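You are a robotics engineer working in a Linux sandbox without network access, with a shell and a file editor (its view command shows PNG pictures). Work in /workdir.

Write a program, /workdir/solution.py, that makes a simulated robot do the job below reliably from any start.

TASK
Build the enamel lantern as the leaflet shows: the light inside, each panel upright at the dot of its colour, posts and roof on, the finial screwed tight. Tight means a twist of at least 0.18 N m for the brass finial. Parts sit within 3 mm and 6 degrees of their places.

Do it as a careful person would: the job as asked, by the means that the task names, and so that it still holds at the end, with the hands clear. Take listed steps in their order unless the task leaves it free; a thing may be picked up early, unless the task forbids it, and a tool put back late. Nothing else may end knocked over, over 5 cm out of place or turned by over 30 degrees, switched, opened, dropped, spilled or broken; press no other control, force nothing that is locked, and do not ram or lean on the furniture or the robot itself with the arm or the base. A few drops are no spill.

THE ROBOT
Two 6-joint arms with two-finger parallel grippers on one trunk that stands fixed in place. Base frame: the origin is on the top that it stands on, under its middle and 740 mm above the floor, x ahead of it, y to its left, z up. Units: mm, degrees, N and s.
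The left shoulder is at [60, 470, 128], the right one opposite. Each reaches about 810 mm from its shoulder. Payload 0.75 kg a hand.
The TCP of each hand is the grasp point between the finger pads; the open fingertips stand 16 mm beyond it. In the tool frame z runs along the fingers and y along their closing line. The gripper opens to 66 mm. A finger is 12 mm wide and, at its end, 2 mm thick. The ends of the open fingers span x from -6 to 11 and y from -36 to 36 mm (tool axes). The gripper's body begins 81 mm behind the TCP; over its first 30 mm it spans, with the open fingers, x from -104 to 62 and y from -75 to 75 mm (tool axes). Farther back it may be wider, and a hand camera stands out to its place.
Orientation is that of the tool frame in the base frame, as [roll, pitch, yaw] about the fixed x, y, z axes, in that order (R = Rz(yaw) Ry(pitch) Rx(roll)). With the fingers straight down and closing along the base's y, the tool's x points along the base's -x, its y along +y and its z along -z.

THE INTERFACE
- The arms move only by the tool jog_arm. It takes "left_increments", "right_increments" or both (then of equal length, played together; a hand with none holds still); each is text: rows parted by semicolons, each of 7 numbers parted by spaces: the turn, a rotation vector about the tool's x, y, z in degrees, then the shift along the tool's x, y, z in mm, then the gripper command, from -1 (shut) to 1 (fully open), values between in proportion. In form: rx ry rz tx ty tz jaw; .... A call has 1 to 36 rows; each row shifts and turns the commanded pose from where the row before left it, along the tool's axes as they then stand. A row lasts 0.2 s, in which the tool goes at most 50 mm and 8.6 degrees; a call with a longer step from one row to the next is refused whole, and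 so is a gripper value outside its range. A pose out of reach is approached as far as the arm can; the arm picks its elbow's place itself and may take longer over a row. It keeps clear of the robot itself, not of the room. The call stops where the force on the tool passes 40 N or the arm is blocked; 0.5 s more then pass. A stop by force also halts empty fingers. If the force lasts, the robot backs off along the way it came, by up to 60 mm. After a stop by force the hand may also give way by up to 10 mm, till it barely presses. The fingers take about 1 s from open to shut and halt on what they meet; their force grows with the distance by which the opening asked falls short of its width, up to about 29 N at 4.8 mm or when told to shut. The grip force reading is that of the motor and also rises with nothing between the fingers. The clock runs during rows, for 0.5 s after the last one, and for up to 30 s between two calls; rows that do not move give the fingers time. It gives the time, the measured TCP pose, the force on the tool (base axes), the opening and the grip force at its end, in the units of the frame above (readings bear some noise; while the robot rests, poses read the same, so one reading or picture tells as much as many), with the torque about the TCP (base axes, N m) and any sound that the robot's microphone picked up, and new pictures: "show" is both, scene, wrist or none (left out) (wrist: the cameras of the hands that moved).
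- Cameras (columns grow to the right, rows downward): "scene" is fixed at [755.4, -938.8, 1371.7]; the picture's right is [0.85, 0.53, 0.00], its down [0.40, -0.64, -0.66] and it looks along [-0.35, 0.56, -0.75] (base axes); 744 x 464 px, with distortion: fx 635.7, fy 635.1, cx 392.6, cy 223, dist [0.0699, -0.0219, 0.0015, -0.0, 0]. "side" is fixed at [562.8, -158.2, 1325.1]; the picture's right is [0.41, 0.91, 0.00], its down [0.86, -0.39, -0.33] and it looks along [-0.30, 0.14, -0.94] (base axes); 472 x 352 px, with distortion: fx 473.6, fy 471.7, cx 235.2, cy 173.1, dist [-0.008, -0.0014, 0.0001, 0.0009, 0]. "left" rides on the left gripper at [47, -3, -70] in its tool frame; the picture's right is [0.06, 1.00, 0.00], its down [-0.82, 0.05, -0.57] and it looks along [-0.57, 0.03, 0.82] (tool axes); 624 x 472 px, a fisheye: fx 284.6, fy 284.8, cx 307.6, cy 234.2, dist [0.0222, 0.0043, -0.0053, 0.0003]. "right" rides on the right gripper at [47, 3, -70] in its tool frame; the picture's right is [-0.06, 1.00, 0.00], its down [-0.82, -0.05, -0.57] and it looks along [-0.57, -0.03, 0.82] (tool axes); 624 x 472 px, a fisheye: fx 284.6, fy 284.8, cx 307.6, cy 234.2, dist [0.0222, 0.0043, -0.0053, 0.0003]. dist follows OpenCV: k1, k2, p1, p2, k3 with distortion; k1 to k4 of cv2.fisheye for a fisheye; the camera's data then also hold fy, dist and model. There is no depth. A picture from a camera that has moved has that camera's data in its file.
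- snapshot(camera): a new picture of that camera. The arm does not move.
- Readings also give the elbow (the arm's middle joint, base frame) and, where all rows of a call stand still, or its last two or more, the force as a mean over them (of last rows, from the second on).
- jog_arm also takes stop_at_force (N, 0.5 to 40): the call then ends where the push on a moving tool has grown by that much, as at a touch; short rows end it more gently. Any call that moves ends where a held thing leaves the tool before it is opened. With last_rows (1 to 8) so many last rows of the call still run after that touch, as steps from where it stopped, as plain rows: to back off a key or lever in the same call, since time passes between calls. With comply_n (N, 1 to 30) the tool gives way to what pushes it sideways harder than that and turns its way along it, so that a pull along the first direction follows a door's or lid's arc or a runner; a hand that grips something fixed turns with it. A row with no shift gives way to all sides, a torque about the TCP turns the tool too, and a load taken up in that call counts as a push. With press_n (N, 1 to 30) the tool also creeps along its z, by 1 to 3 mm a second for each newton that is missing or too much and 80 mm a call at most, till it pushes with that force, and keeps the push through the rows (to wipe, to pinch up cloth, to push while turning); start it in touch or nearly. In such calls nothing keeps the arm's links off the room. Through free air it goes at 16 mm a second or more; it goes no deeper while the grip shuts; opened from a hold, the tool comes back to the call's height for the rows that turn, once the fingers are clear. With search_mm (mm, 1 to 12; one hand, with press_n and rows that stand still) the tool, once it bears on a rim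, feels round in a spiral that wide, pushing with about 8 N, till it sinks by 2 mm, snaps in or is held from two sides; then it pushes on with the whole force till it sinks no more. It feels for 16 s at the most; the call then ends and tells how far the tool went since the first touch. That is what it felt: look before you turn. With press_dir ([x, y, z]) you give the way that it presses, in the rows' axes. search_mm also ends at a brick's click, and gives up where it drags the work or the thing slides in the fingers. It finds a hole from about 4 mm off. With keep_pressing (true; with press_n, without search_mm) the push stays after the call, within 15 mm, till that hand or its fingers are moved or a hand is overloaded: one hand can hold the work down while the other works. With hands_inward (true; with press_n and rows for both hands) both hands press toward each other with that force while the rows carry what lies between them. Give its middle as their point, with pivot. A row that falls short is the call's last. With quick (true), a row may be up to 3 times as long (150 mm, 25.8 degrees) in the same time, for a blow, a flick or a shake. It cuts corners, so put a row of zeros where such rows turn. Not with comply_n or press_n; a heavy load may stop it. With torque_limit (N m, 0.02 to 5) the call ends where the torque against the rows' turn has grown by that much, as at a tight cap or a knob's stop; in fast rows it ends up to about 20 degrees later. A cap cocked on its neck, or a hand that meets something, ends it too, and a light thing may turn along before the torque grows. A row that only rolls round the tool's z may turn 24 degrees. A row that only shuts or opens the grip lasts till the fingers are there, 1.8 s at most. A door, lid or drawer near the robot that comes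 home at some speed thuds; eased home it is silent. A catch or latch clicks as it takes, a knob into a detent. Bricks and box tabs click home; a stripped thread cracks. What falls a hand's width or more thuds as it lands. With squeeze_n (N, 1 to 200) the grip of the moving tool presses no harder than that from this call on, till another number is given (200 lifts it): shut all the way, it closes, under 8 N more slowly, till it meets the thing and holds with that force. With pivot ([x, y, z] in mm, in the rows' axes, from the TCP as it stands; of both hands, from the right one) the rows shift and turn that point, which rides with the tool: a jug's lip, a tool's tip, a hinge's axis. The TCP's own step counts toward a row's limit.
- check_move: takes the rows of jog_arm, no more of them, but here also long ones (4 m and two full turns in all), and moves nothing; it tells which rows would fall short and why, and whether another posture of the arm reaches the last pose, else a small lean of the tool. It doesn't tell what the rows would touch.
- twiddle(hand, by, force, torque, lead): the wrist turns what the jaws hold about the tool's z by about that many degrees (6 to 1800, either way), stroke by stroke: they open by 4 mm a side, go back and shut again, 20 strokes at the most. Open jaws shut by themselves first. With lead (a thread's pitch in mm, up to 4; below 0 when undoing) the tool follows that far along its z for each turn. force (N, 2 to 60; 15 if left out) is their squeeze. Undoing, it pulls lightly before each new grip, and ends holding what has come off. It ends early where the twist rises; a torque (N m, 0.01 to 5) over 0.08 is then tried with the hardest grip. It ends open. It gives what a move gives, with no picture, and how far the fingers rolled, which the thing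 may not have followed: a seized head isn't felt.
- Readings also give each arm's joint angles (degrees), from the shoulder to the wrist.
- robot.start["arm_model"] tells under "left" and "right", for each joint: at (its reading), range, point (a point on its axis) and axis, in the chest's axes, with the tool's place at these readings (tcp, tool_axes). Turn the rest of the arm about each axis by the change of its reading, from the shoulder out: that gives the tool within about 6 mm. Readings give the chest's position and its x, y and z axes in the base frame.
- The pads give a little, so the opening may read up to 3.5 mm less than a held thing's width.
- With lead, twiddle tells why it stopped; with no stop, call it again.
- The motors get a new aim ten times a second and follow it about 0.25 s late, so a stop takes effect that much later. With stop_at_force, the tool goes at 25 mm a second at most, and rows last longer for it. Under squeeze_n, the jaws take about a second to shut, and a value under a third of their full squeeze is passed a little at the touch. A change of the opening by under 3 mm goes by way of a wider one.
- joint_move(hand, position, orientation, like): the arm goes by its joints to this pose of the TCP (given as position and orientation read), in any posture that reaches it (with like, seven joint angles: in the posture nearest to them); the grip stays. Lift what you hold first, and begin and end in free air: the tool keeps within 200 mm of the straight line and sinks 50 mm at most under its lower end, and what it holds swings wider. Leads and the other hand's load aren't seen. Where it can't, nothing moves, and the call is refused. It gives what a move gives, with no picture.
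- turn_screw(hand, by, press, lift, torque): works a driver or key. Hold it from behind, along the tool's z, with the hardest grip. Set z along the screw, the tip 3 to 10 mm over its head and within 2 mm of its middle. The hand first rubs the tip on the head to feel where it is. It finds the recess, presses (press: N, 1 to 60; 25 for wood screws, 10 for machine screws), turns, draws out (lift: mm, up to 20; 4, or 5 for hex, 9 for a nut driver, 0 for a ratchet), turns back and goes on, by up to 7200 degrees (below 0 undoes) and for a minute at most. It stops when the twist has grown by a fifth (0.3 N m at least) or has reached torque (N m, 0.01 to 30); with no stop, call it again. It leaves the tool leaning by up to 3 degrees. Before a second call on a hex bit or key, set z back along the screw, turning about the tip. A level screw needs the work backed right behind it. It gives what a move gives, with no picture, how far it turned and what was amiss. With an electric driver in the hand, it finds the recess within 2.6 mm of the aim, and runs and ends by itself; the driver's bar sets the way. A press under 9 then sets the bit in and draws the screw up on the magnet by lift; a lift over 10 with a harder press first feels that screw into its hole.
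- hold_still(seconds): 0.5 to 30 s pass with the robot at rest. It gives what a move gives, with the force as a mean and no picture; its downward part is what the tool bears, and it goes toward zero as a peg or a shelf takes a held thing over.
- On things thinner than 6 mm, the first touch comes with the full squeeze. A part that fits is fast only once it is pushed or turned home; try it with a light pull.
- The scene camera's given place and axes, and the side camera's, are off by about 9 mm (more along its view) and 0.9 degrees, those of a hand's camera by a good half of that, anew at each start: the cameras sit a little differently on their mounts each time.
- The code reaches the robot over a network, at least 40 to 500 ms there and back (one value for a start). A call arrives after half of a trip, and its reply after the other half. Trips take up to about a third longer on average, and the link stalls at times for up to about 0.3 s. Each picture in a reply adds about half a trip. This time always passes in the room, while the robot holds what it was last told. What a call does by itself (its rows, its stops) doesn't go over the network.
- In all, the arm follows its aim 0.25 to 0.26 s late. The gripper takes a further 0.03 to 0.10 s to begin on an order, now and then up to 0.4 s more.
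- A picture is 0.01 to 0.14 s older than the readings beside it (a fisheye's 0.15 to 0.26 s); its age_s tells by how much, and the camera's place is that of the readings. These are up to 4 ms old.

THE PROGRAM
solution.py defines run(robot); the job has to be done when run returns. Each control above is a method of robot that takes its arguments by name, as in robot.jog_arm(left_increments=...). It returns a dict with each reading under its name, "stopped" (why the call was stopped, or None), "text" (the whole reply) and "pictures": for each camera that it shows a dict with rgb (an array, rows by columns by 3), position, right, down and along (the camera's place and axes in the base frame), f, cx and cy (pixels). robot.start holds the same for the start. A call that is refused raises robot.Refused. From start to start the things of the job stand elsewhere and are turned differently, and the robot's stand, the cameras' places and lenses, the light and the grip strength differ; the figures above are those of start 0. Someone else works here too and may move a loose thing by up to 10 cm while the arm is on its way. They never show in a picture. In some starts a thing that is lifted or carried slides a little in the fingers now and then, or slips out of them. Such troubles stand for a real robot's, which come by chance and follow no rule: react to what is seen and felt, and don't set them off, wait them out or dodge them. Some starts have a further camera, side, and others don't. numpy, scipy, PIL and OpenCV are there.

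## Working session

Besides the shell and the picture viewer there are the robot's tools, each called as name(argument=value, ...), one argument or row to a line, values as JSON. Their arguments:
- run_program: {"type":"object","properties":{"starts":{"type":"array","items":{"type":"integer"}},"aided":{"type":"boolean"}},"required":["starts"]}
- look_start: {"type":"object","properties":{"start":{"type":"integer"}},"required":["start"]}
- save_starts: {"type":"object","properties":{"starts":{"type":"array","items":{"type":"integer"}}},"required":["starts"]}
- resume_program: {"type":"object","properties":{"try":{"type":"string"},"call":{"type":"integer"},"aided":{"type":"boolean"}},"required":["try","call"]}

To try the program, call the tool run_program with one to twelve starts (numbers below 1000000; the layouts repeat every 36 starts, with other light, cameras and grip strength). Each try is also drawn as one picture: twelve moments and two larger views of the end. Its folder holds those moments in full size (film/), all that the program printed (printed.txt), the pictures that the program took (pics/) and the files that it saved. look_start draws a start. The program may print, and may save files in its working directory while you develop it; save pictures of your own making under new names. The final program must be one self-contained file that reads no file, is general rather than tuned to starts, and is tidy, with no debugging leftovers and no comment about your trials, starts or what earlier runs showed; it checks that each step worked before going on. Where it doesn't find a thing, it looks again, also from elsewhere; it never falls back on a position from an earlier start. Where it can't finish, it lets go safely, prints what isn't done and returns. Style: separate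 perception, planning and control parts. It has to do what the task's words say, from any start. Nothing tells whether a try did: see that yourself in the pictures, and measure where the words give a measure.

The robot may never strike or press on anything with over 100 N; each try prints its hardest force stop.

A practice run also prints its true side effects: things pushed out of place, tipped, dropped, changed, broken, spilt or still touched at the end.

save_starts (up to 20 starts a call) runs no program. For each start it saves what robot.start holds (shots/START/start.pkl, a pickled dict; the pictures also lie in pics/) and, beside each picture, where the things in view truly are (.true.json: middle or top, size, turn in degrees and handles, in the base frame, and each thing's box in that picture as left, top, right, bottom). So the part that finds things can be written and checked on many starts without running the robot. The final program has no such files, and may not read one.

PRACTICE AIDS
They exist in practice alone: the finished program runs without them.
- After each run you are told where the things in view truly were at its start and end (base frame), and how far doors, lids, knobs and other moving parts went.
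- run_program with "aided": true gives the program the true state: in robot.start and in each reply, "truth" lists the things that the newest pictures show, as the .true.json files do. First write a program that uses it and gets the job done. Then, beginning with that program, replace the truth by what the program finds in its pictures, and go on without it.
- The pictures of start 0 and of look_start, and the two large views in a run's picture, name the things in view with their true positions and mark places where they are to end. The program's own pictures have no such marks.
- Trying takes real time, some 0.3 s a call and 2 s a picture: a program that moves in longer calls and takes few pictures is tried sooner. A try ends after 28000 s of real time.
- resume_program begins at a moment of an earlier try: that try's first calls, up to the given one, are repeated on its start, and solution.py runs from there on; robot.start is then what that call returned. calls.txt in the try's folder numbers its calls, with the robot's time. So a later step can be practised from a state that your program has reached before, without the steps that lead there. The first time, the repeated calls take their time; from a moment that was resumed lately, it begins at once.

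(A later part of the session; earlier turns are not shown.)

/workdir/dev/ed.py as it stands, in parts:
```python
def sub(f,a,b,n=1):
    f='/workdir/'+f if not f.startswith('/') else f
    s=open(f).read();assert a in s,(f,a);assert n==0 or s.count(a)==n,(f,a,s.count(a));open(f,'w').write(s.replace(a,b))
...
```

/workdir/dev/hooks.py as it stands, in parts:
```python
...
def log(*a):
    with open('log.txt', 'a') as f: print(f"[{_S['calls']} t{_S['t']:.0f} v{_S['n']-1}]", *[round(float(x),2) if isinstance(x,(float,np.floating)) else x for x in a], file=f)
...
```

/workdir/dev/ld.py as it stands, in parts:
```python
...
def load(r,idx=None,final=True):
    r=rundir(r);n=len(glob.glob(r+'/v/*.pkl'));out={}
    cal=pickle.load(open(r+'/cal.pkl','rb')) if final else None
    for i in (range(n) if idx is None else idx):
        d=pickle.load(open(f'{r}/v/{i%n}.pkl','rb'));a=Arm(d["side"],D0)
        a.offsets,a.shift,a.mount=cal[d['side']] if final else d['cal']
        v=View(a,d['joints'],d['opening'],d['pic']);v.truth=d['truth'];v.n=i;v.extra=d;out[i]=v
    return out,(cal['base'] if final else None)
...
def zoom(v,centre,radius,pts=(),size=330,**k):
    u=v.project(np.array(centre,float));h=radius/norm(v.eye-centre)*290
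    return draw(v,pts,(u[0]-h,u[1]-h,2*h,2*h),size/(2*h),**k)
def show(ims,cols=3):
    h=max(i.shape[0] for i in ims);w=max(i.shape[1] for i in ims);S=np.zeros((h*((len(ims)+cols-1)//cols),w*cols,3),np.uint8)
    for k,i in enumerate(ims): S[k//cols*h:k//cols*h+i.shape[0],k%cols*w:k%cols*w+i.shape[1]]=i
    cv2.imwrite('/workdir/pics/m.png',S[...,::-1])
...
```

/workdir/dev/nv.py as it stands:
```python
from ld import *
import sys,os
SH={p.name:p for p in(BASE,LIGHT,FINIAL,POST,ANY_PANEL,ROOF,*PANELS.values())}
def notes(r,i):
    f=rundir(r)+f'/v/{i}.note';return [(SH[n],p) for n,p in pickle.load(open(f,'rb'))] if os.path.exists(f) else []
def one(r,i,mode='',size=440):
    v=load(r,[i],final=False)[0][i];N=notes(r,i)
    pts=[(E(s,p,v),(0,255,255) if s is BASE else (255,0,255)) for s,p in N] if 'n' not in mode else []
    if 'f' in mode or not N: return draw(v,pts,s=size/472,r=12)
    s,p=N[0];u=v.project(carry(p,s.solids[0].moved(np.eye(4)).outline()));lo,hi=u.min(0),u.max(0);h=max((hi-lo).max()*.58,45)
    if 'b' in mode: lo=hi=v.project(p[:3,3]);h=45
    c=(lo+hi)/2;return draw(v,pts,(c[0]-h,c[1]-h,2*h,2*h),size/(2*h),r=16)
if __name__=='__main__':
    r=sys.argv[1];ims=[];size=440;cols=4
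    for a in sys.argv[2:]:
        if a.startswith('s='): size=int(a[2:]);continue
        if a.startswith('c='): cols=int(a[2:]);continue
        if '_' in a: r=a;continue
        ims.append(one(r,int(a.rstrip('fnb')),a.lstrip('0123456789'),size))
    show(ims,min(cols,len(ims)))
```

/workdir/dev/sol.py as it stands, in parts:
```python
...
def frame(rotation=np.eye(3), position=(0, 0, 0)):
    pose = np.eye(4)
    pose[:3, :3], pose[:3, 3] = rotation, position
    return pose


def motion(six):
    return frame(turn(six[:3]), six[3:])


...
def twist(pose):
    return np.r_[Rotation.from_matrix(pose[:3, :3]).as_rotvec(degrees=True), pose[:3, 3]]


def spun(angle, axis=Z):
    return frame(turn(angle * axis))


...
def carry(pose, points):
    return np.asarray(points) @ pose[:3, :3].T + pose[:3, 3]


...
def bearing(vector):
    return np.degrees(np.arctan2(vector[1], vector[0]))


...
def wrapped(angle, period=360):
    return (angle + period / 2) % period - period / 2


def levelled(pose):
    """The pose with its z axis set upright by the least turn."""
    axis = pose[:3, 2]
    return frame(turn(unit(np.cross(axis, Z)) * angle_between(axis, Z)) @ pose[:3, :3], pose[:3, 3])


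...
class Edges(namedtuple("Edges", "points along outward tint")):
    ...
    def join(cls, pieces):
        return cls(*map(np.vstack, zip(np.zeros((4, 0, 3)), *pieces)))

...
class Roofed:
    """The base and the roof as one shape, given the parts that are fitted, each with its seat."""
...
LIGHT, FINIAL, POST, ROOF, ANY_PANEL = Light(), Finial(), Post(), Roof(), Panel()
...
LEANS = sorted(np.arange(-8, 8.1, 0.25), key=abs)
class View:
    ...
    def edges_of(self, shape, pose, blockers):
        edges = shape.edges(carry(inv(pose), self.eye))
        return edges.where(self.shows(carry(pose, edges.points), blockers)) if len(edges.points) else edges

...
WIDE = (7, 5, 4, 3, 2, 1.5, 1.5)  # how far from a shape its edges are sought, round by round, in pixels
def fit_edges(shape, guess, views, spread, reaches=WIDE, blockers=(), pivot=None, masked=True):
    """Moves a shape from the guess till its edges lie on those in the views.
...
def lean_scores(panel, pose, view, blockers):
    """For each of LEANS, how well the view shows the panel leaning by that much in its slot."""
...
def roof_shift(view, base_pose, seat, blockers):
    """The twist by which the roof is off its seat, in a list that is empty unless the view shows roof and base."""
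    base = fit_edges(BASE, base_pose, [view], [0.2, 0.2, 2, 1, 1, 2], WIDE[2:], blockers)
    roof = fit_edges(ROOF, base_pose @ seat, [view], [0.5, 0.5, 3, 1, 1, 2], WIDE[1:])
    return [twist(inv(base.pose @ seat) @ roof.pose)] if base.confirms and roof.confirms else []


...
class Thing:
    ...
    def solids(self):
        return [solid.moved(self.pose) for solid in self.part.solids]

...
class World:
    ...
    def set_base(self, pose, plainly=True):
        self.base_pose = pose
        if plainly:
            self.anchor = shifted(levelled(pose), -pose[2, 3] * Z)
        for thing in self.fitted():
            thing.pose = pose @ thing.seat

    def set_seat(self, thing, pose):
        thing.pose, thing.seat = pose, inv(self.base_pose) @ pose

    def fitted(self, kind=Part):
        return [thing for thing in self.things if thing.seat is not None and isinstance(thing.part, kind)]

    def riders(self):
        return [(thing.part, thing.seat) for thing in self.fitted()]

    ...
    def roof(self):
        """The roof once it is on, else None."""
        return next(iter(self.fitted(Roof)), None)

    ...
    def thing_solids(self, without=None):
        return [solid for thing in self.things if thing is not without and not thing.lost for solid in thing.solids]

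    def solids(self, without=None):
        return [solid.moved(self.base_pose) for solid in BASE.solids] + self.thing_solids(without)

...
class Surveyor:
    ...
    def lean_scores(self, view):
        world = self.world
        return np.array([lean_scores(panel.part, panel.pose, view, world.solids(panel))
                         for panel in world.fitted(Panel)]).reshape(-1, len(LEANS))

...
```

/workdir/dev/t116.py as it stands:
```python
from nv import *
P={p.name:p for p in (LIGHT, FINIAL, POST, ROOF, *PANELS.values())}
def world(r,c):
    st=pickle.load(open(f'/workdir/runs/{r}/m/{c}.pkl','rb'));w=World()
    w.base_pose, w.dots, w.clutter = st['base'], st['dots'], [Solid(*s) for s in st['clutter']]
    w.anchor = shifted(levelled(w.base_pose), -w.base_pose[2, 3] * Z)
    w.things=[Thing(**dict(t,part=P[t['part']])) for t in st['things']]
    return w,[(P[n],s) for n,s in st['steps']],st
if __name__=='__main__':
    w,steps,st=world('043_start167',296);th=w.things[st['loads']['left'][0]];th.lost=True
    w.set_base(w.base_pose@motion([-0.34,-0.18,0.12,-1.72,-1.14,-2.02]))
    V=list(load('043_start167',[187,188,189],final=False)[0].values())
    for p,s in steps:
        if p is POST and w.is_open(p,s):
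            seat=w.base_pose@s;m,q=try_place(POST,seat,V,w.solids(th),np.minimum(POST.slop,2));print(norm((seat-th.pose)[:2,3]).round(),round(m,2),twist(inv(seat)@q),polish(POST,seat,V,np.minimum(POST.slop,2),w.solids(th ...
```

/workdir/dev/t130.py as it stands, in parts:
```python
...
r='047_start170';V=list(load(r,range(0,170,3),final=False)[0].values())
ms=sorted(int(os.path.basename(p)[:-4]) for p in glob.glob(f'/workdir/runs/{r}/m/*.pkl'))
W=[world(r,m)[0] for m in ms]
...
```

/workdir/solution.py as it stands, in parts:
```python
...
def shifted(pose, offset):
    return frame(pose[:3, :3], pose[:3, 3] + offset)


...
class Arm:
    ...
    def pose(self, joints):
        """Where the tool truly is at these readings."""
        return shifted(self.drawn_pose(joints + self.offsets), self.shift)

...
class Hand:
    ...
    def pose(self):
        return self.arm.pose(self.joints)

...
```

```bash
cd /workdir/dev && ls ../runs/050_start184/m | sort -n | tail -3 | xargs; cat > t131.py <<'EOF'
from t116 import *
def audit(r,mark,idx,ims=None,verbose=True):
    w,steps,st=world(r,mark);roof=w.roof
    roof.seat = spun(bearing(roof.seat[:3, 0])) @ frame(position=ROOF.SEAT * Z)
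    V=load(r,idx,final=False)[0];leans=0
    for i,view in V.items():
        lantern = Roofed(w.riders());before=w.base_pose
        fit = fit_edges(lantern, levelled(w.base_pose), [view], [0.4, 0.4, 1, 3, 3, 2], (9, *WIDE))
        if fit.confirms:
            w.set_base(fit.pose)
            L=np.array([lean_scores(p.part, p.pose, view, w.solids(p)) for p in w.fitted(Panel)]);leans=leans+L
            if verbose: print(i,round(fit.share,2),round(fit.support),twist(inv(before)@fit.pose),[(float(LEANS[l.argmax()]),round(float(l.max()),2),round(float(l[0]),2)) for l in L])
        if ims is not None:
            pts=[(carry(fit.pose,view.edges_of(lantern,fit.pose,()).points),(0,255,255))]+[(carry(p.pose,view.edges_of(p.part,p.pose,w.solids(p)).points),(255,0,255)) for p in w.fitted(Panel)]
            ims.append(zoom(view,carry(fit.pose,90*Z),135,pts,size=600,r=13))
    return leans[:, np.abs(LEANS) > 3].max(1) - leans[:, np.abs(LEANS) < 2].max(1)
if __name__=='__main__':
    r=sys.argv[1];ms=sorted(int(os.path.basename(p)[:-4]) for p in glob.glob(f'/workdir/runs/{r}/m/*.pkl'))
    ims=[];n=int(sys.argv[2]);print(audit(r,ms[-1],range(n-5,n+1),ims));show(ims,3)
EOF
python3 t131.py 050_start184 193
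```

```text
284.pkl 299.pkl 352.pkl
188 0.65 115 [-0.69 -0.04 -0.34  0.6  -1.99  0.91] [(0.0, -0.0, -0.0), (0.0, -0.0, -0.0), (-7.25, 0.91, -0.06), (0.0, 0.0, 0.0), (0.0, -0.0, -0.0), (2.25, 0.91, 0.67)]
189 0.61 114 [ 0.11  0.51 -0.51 -1.06 -0.31  0.63] [(0.0, -0.0, 0.0), (2.25, 1.25, 1.12), (0.0, 0.0, 0.0), (0.0, 0.0, 0.0), (0.0, 0.0, -0.0), (-2.25, 1.01, 0.41)]
190 0.69 175 [ 0.24 -0.37  0.57 -0.4   1.4  -0.41] [(0.0, -0.0, 0.0), (0.0, 0.0, 0.0), (0.0, -0.0, 0.0), (0.0, -0.0, -0.0), (4.0, 0.33, 0.28), (0.0, 0.0, 0.0)]
191 0.65 122 [-0.4  -0.05 -1.22  0.79  1.38  1.31] [(0.5, 1.2, 1.19), (0.0, 0.0, 0.0), (0.0, 0.0, 0.0), (-3.0, 0.97, 0.74), (0.0, -0.0, -0.0), (0.0, 0.0, -0.0)]
192 0.7 127 [ 0.22 -0.39  0.72 -1.61  0.   -0.13] [(0.0, 0.0, 0.0), (0.0, 0.0, 0.0), (0.0, 0.0, 0.0), (0.75, 0.76, 0.65), (-4.75, 0.88, 0.42), (0.0, -0.0, -0.0)]
193 0.72 195 [ 0.1   0.32  0.53  0.97 -1.96 -0.56] [(0.0, 0.0, 0.0), (-7.0, 0.68, 0.6), (0.0, -0.0, 0.0), (0.0, 0.0, 0.0), (2.25, 0.19, 0.15), (0.0, -0.0, 0.0)]
[-0.3  -0.12  0.77 -0.18  0.08 -0.14]
```

View /workdir/pics/m.png

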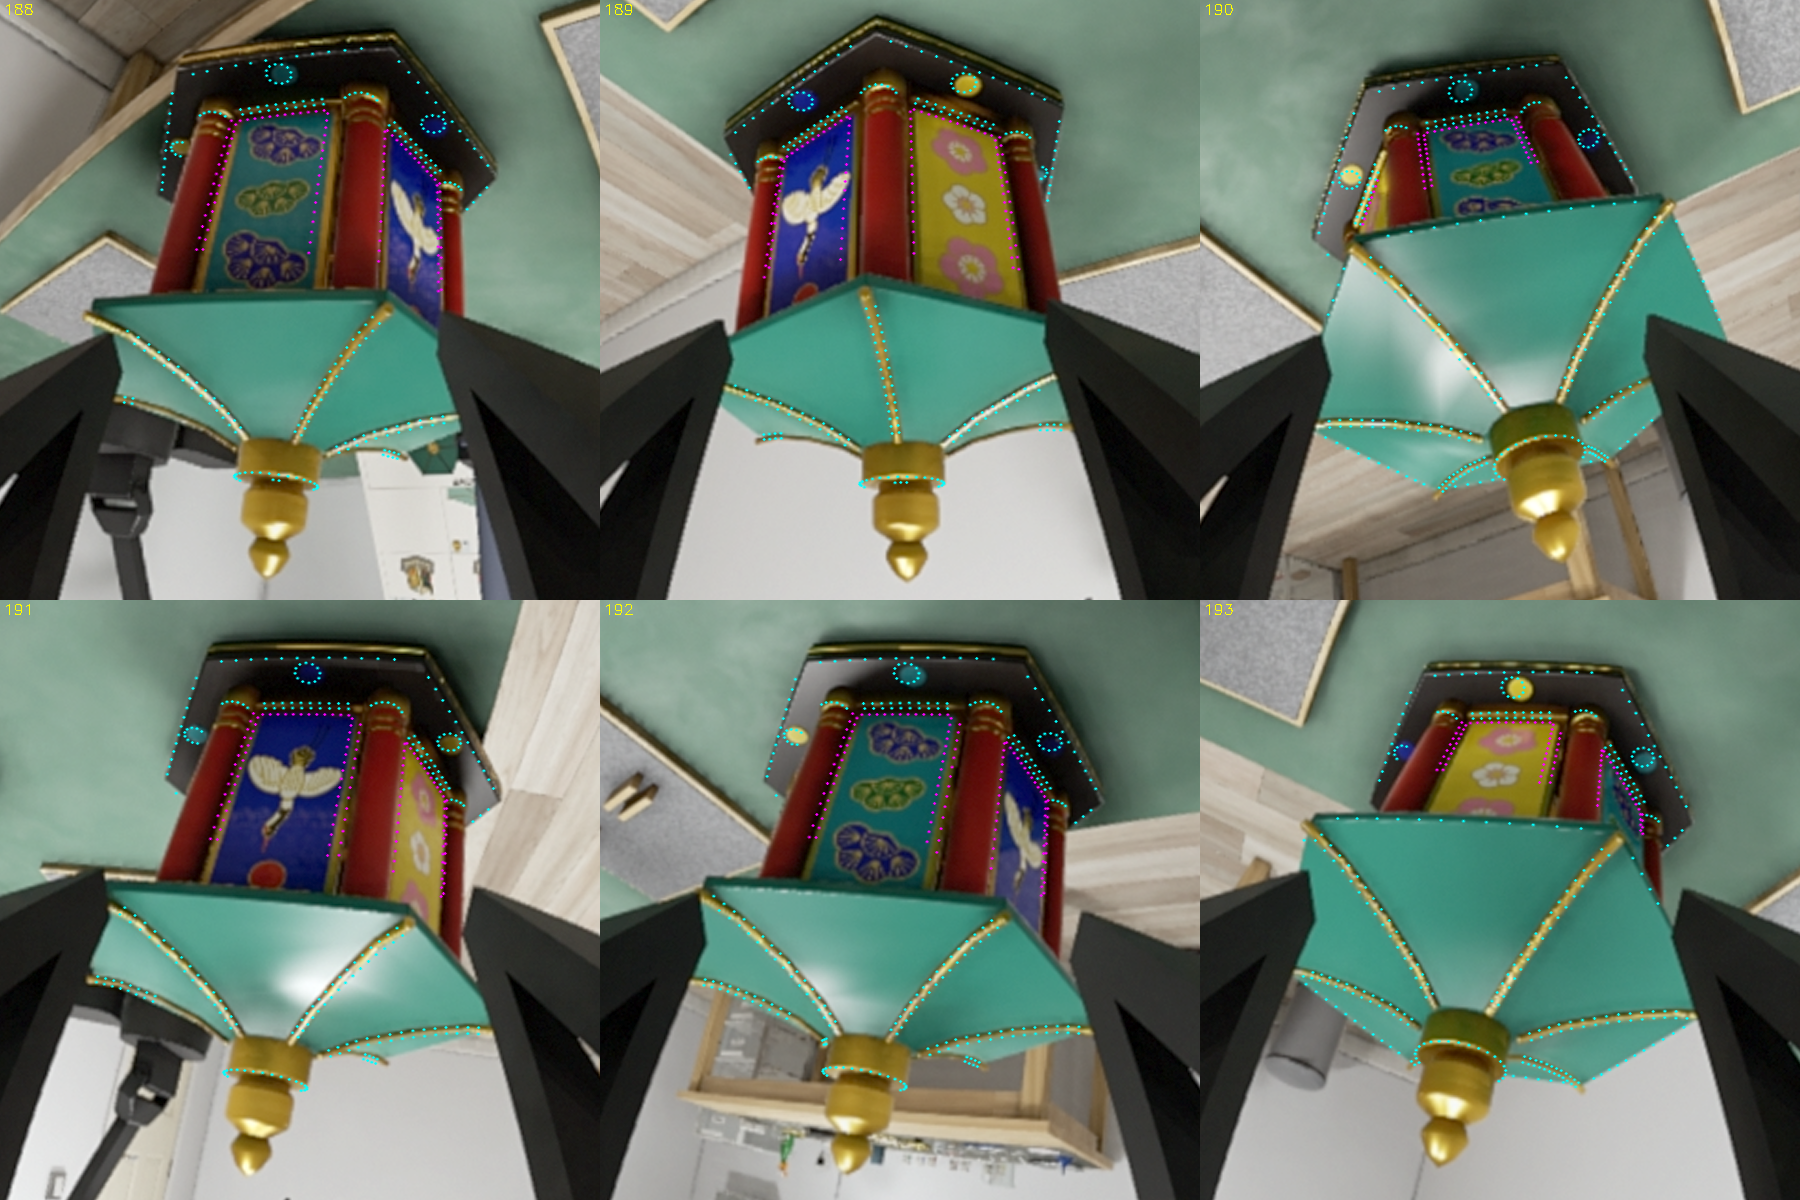

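```bash
cd /workdir/dev && cat > t132.py <<'EOF'
from t116 import *
import re
def audit(r,mark,idx,rounds,yaw,attribute,first=None):
    w,steps,st=world(r,mark);roof=w.roof
    if attribute and first is not None:
        d=wrapped(bearing(roof.seat[:3,0])-first,60);p=roof.pose;w.set_base(w.base_pose@spun(d));w.set_seat(roof,p)
    V=load(r,idx,final=False)[0]
    for k in range(rounds):
        roof.seat = spun(bearing(roof.seat[:3, 0])) @ frame(position=ROOF.SEAT * Z)
        leans=0;shifts=[];sh=[]
        for i,view in V.items():
            fit = fit_edges(Roofed(w.riders()), levelled(w.base_pose), [view], [0.4, 0.4, yaw, 3, 3, 2], (9, *WIDE))
            sh.append(fit.share)
            if fit.confirms:
                w.set_base(fit.pose)
                leans=leans+np.array([lean_scores(p.part, p.pose, view, w.solids(p)) for p in w.fitted(Panel)])
                shifts += roof_shift(view, w.base_pose, roof.seat, w.thing_solids())
        w.set_seat(roof, roof.pose @ motion(np.median(shifts, 0)))
    m=leans[:, np.abs(LEANS) > 3].max(1) - leans[:, np.abs(LEANS) < 2].max(1)
    return f'{m.max():5.2f} {m.mean():5.2f} s{np.mean(sh):.2f} n{len(shifts)} y{wrapped(bearing(roof.seat[:3,0]),60):5.2f}'
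for f in sorted(glob.glob(f'/workdir/runs/{sys.argv[1]}/log.txt')):
    r=f.split('/')[-2];L=[l for l in open(f) if '] roofed' in l]
    if len(L)<2: continue
    c,n=map(int,re.match(r'\[(\d+) t\d+ v(\d+)\]',L[-1]).groups());first=float(L[-2].split()[-1])
    ms=sorted(int(os.path.basename(p)[:-4]) for p in glob.glob(f'/workdir/runs/{r}/m/*.pkl'))
    print(r[-3:],' | '.join(audit(r,ms[-1],range(n-5,n+1),*a,first) for a in ((1,1,0),(1,1,1),(1,2,1),(2,2,0))),flush=True)
EOF
python3 t132.py '050_*' > /tmp/a.txt & python3 t132.py '047_*' > /tmp/b.txt; wait; cat /tmp/a.txt /tmp/b.txt
```

```text
180  0.01 -0.27 s0.77 n6 y 0.37 |  0.01 -0.28 s0.78 n6 y 0.35 |  0.01 -0.28 s0.77 n6 y 0.37 |  0.02 -0.27 s0.78 n6 y 0.37
181 -0.08 -0.30 s0.79 n6 y-0.34 | -0.08 -0.30 s0.80 n6 y-0.36 | -0.08 -0.30 s0.80 n6 y-0.35 | -0.06 -0.31 s0.79 n6 y-0.36
182 -0.03 -0.40 s0.78 n6 y 0.14 | -0.03 -0.39 s0.78 n6 y 0.15 | -0.03 -0.39 s0.78 n6 y 0.13 | -0.03 -0.40 s0.78 n6 y 0.14
183 -0.02 -0.42 s0.79 n6 y-0.28 | -0.05 -0.42 s0.79 n6 y-0.25 | -0.05 -0.42 s0.79 n6 y-0.26 | -0.03 -0.42 s0.80 n6 y-0.26
184  0.77  0.02 s0.67 n6 y 0.28 | -0.08 -0.41 s0.80 n6 y 0.40 | -0.08 -0.41 s0.80 n6 y 0.39 | -0.06 -0.41 s0.80 n6 y 0.38
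185 -0.01 -0.31 s0.78 n6 y 0.01 |  0.00 -0.31 s0.79 n6 y 0.04 |  0.00 -0.31 s0.79 n6 y 0.03 |  0.00 -0.31 s0.79 n6 y 0.05
186  0.30  0.11 s0.56 n4 y-0.48 |  0.13 -0.42 s0.78 n6 y-0.44 |  0.12 -0.43 s0.78 n6 y-0.44 |  0.08 -0.44 s0.79 n6 y-0.46
187  0.01 -0.49 s0.78 n6 y 0.03 |  0.03 -0.50 s0.78 n6 y 0.05 |  0.03 -0.50 s0.78 n6 y 0.03 |  0.01 -0.49 s0.78 n6 y 0.02
188 -0.05 -0.45 s0.78 n6 y 0.28 | -0.04 -0.45 s0.78 n6 y 0.27 | -0.04 -0.46 s0.78 n6 y 0.30 | -0.06 -0.46 s0.78 n6 y 0.28
189  0.07 -0.40 s0.78 n6 y-0.22 |  0.06 -0.41 s0.77 n6 y-0.17 |  0.05 -0.41 s0.77 n6 y-0.19 |  0.08 -0.38 s0.77 n6 y-0.24
190  0.00 -0.28 s0.73 n6 y-0.69 |  0.00 -0.28 s0.73 n6 y-0.69 |  0.00 -0.28 s0.73 n6 y-0.68 |  0.01 -0.28 s0.74 n6 y-0.70
191 -0.08 -0.29 s0.78 n6 y 0.02 | -0.08 -0.29 s0.78 n6 y 0.01 | -0.08 -0.29 s0.78 n6 y 0.02 | -0.09 -0.29 s0.78 n6 y 0.03
168 -0.09 -0.45 s0.76 n6 y 0.12 | -0.09 -0.45 s0.76 n6 y 0.13 | -0.09 -0.46 s0.76 n6 y 0.13 | -0.09 -0.46 s0.76 n6 y 0.13
169 -0.20 -0.36 s0.76 n6 y-0.09 | -0.22 -0.37 s0.77 n6 y-0.13 | -0.22 -0.37 s0.77 n6 y-0.13 | -0.21 -0.37 s0.78 n6 y-0.15
170 -0.17 -0.34 s0.79 n6 y 0.73 | -0.17 -0.38 s0.79 n6 y 0.66 | -0.18 -0.38 s0.80 n6 y 0.67 | -0.19 -0.34 s0.80 n6 y 0.72
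171 -0.08 -0.28 s0.76 n6 y-0.54 | -0.00 -0.30 s0.75 n6 y-0.50 | -0.01 -0.30 s0.75 n6 y-0.50 | -0.07 -0.28 s0.76 n6 y-0.55
172 -0.01 -0.26 s0.76 n6 y-1.08 | -0.03 -0.26 s0.79 n6 y-1.10 | -0.03 -0.26 s0.79 n6 y-1.11 | -0.02 -0.26 s0.79 n6 y-1.14
173 -0.03 -0.23 s0.76 n6 y-0.37 | -0.01 -0.26 s0.74 n6 y-0.34 | -0.01 -0.25 s0.74 n6 y-0.37 | -0.02 -0.24 s0.76 n6 y-0.34
174 -0.11 -0.43 s0.77 n6 y-0.66 | -0.07 -0.43 s0.77 n6 y-0.61 | -0.07 -0.43 s0.77 n6 y-0.61 | -0.09 -0.43 s0.77 n6 y-0.65
175 -0.04 -0.33 s0.78 n6 y-0.48 | -0.04 -0.33 s0.78 n6 y-0.47 | -0.04 -0.33 s0.78 n6 y-0.48 | -0.04 -0.32 s0.78 n6 y-0.50
176 -0.05 -0.29 s0.77 n6 y 0.11 | -0.03 -0.30 s0.77 n6 y 0.14 | -0.02 -0.29 s0.77 n6 y 0.14 | -0.03 -0.29 s0.77 n6 y 0.12
177 -0.05 -0.29 s0.77 n6 y 0.16 | -0.06 -0.29 s0.78 n6 y 0.14 | -0.06 -0.29 s0.78 n6 y 0.13 | -0.06 -0.29 s0.78 n6 y 0.15
178  0.02 -0.43 s0.79 n6 y-0.51 | -0.02 -0.43 s0.78 n6 y-0.54 | -0.01 -0.43 s0.78 n6 y-0.51 | -0.05 -0.43 s0.78 n6 y-0.54
179  0.01 -0.29 s0.79 n6 y 0.19 | -0.00 -0.30 s0.79 n6 y 0.20 | -0.00 -0.30 s0.79 n6 y 0.19 |  0.00 -0.30 s0.79 n6 y 0.17
```

```bash
cd /workdir; ls; ls runs | tail -3; grep -n "def see_lantern" -A45 src/70_survey.py; grep -n "def audit_roofed" -A45 src/70_survey.py
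```

```text
build.py
dev
pics
runs
shots
solution.py
src
start0
summ.py
summ2.py
050_start189
050_start190
050_start191
167:    def see_lantern(self, view):
168-        """Finds the lantern anew from above: by its base, or by its roof once that is on.  Where too
169-        little of it shows, it is taken to be where it was."""
170-        world, roof = self.world, self.world.roof
171-        fit = self.see_roof(view, roof) if roof else self.see_base(view)
172-        if fit.refutes:
173-            raise Trouble("the lantern is not where it was")
174-        if roof and fit.confirms:
175-            world.set_base(shifted(world.base_pose, fit.pose[:3, 3] - roof.pose[:3, 3]))
176-            world.set_seat(roof, fit.pose)
177-
178-    def find_lantern(self):
179-        """Finds the lantern again where it may have been pushed."""
180-        world, hand, roof = self.world, self.hand, self.world.roof
181-        shape, pose = (ROOF, roof.pose) if roof else (BASE, world.base_pose)
182-        riders = [] if roof else world.riders()
183-        for distance in (300, 350):
184-            views = self.look_round(pose[:3, 3] + 40 * Z, distance, 2, leans=(-30, -15, 0),
185-                                    asides=(-32, 32) if hand.thing else (0,))
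186-            for view in reversed(views):
187-                load = [solid.moved(view.tool @ hand.held) for solid in hand.thing.part.solids] if hand.thing else []
188-                found = find_pushed(shape, pose, view, riders, load)
189-                log('find lantern', None if found is None else twist(inv(pose) @ found))
190-                if found is not None:
191-                    world.set_base(found @ inv(pose) @ world.base_pose)
192-                    return None if roof else self.turn_by_dots(views)
193-        raise Trouble("the base is nowhere to be seen")
194-
195-    def turn_by_dots(self, views):
196-        """Gives the base, which looks the same every 60 degrees, the turn that its dots show."""
197-        world, shares = self.world, self.dot_shares(views)
198-        columns = [ENAMELS.index(colour) for colour in world.dots]
199-        sixths = max(range(-2, 4), key=lambda k: np.roll(shares, -k, 0)[range(6), columns].sum() - 0.3 * abs(k))
200-        world.set_base(world.base_pose @ spun(60 * sixths))
201-
202-    def look_sides(self):
203-        """Views of the lantern's sides.  Once posts hide its far side, both cameras go round."""
204-        for arm in self.arms()[:2 if self.world.fitted(Post) else 1]:
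205-            self.use(arm.side)
206-            middle = carry(self.world.base_pose, 85 * Z)
207-            yield from self.look_round(middle, 250, 3, leans=(-35, -20), rolls=(-10, 0, 10))
208-
209-    def lean_scores(self, view):
210-        world = self.world
211-        return np.array([lean_scores(panel.part, panel.pose, view, world.solids(panel))
212-                         for panel in world.fitted(Panel)]).reshape(-1, len(LEANS))
233:    def audit_roofed(self):
234-        """Finds how the roof sits, and returns the panels that plainly lean under it."""
235-        world, roof, leans, shifts = self.world, self.world.roof, 0, []
236-        roof.seat = spun(bearing(roof.seat[:3, 0])) @ frame(position=ROOF.SEAT * Z)
237-        for view in self.look_sides():
238-            lantern = Roofed(world.riders())
239-            fit = fit_edges(lantern, levelled(world.base_pose), [view], [0.4, 0.4, 1, 3, 3, 2], (9, *WIDE))
240-            if fit.confirms:
241-                world.set_base(fit.pose)
242-                leans += self.lean_scores(view)
243-                shifts += roof_shift(view, world.base_pose, roof.seat, world.thing_solids())
244-        if not shifts:
245-            raise Trouble("the lantern is not where it was")
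246-        world.set_seat(roof, roof.pose @ motion(np.median(shifts, 0)))
247-        margins = leans[:, np.abs(LEANS) > 3].max(1) - leans[:, np.abs(LEANS) < 2].max(1)
248-        log('roofed', margins, len(shifts), twist(roof.seat) - [0, 0, 0, 0, 0, ROOF.SEAT], wrapped(bearing(roof.seat[:3, 0]), 60))
249-        return [panel for panel, margin in zip(world.fitted(Panel), margins) if margin > 0.4]
```

```bash
cd /workdir; cat dev/t132.py; cat dev/ed.py; cat build.py
```

```text
from t116 import *
import re
def audit(r,mark,idx,rounds,yaw,attribute,first=None):
    w,steps,st=world(r,mark);roof=w.roof
    if attribute and first is not None:
        d=wrapped(bearing(roof.seat[:3,0])-first,60);p=roof.pose;w.set_base(w.base_pose@spun(d));w.set_seat(roof,p)
    V=load(r,idx,final=False)[0]
    for k in range(rounds):
        roof.seat = spun(bearing(roof.seat[:3, 0])) @ frame(position=ROOF.SEAT * Z)
        leans=0;shifts=[];sh=[]
        for i,view in V.items():
            fit = fit_edges(Roofed(w.riders()), levelled(w.base_pose), [view], [0.4, 0.4, yaw, 3, 3, 2], (9, *WIDE))
            sh.append(fit.share)
            if fit.confirms:
                w.set_base(fit.pose)
                leans=leans+np.array([lean_scores(p.part, p.pose, view, w.solids(p)) for p in w.fitted(Panel)])
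                shifts += roof_shift(view, w.base_pose, roof.seat, w.thing_solids())
        w.set_seat(roof, roof.pose @ motion(np.median(shifts, 0)))
    m=leans[:, np.abs(LEANS) > 3].max(1) - leans[:, np.abs(LEANS) < 2].max(1)
    return f'{m.max():5.2f} {m.mean():5.2f} s{np.mean(sh):.2f} n{len(shifts)} y{wrapped(bearing(roof.seat[:3,0]),60):5.2f}'
for f in sorted(glob.glob(f'/workdir/runs/{sys.argv[1]}/log.txt')):
    r=f.split('/')[-2];L=[l for l in open(f) if '] roofed' in l]
    if len(L)<2: continue
    c,n=map(int,re.match(r'\[(\d+) t\d+ v(\d+)\]',L[-1]).groups());first=float(L[-2].split()[-1])
    ms=sorted(int(os.path.basename(p)[:-4]) for p in glob.glob(f'/workdir/runs/{r}/m/*.pkl'))
    print(r[-3:],' | '.join(audit(r,ms[-1],range(n-5,n+1),*a,first) for a in ((1,1,0),(1,1,1),(1,2,1),(2,2,0))),flush=True)
def sub(f,a,b,n=1):
    f='/workdir/'+f if not f.startswith('/') else f
    s=open(f).read();assert a in s,(f,a);assert n==0 or s.count(a)==n,(f,a,s.count(a));open(f,'w').write(s.replace(a,b))
def between(f,a,b,new):
    """replace from marker a up to (not including) marker b"""
    f='/workdir/'+f;s=open(f).read();i=s.index(a);j=s.index(b,i+1) if b else len(s);open(f,'w').write(s[:i]+new+s[j:])
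import glob,sys,re
src='\n\n\n'.join(open(f).read().strip('\n') for f in sorted(glob.glob('/workdir/src/*.py')))+'\n'
clean=''.join(l for l in src.splitlines(True) if not re.match(r'\s*(log|note|mark)\(',l))
open('/workdir/dev/sol.py','w').write(clean)
compile(clean,'sol.py','exec')
if len(sys.argv)>1:
    if sys.argv[1]=='final': src=clean
    else:
        src+='\n\n'+open('/workdir/dev/hooks.py').read()
        for a in sys.argv[1:]:
            if '=' in a: src+='\n'+a+'\n'
            elif a!='dev': src+='\n\n'+open(f'/workdir/dev/{a}.py').read()
    open('/workdir/solution.py','w').write(src)
    compile(src,'solution.py','exec')
print(clean.count('\n'),'lines')
```

```bash
cd /workdir/dev; python3 - <<'E'
from ed import *
sub('src/70_survey.py',"""            world.set_base(shifted(world.base_pose, fit.pose[:3, 3] - roof.pose[:3, 3]))
""","""            turned = bearing((inv(roof.pose) @ fit.pose)[:3, 0])
            world.set_base(shifted(world.base_pose @ spun(turned), fit.pose[:3, 3] - roof.pose[:3, 3]))
""")
sub('src/70_survey.py',"[0.4, 0.4, 1, 3, 3, 2]","[0.4, 0.4, 2, 3, 3, 2]")
E
cd ..; python3 build.py final; python3 dev/undefined.py | tail -3; grep -nE "\b(log|note|mark|_tb)\b" solution.py; grep -nE "^\s*(import|from) " solution.py; grep -n "print(" solution.py; grep -n "open(" solution.py | head; cp solution.py dev/final_051.py
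```

```text
2635 lines
attrs not defined: {'rounding': 144, '_replace': 1243, 'Refused': 1816, 'suppress': 2323, 'jog_arm': 1815}
never used: []
long lines: []
816:        shade = np.log(self.rgb + 20)
943:    """For each pose of a shape, how well the views show the colours that mark it."""
1165:        seen = np.log(sample(cv2.GaussianBlur(view.rgb, (0, 0), 1.5), pixels) + 20)
1200:    return [mark for mark in marks if len(mark[2])]
1231:    shade = cv2.GaussianBlur(np.log(view.rgb.mean(2) + 15), (0, 0), 1.5)
7:import contextlib
8:import itertools
9:from collections import namedtuple
10:from dataclasses import dataclass
11:from functools import cached_property
13:import cv2
14:import numpy as np
15:from numpy.linalg import inv, norm
16:from scipy.optimize import least_squares, linear_sum_assignment
17:from scipy.spatial.transform import Rotation
2604:                print(f"Trying again: {trouble}.")
2629:        print(f"The lantern is built; its finial took a twist of {job.twist:.2f} N m.")
2631:        print(f"The lantern is not finished: {trouble}.  Not done: {', '.join(job.left_undone()) or 'mending that'}.")
2635:        print(f"The hand could not be taken clear: {trouble}.")
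1559:    def is_open(self, part, seat):
2575:        return [(part, seat) for part, seat in self.steps if self.world.is_open(part, seat)]
```

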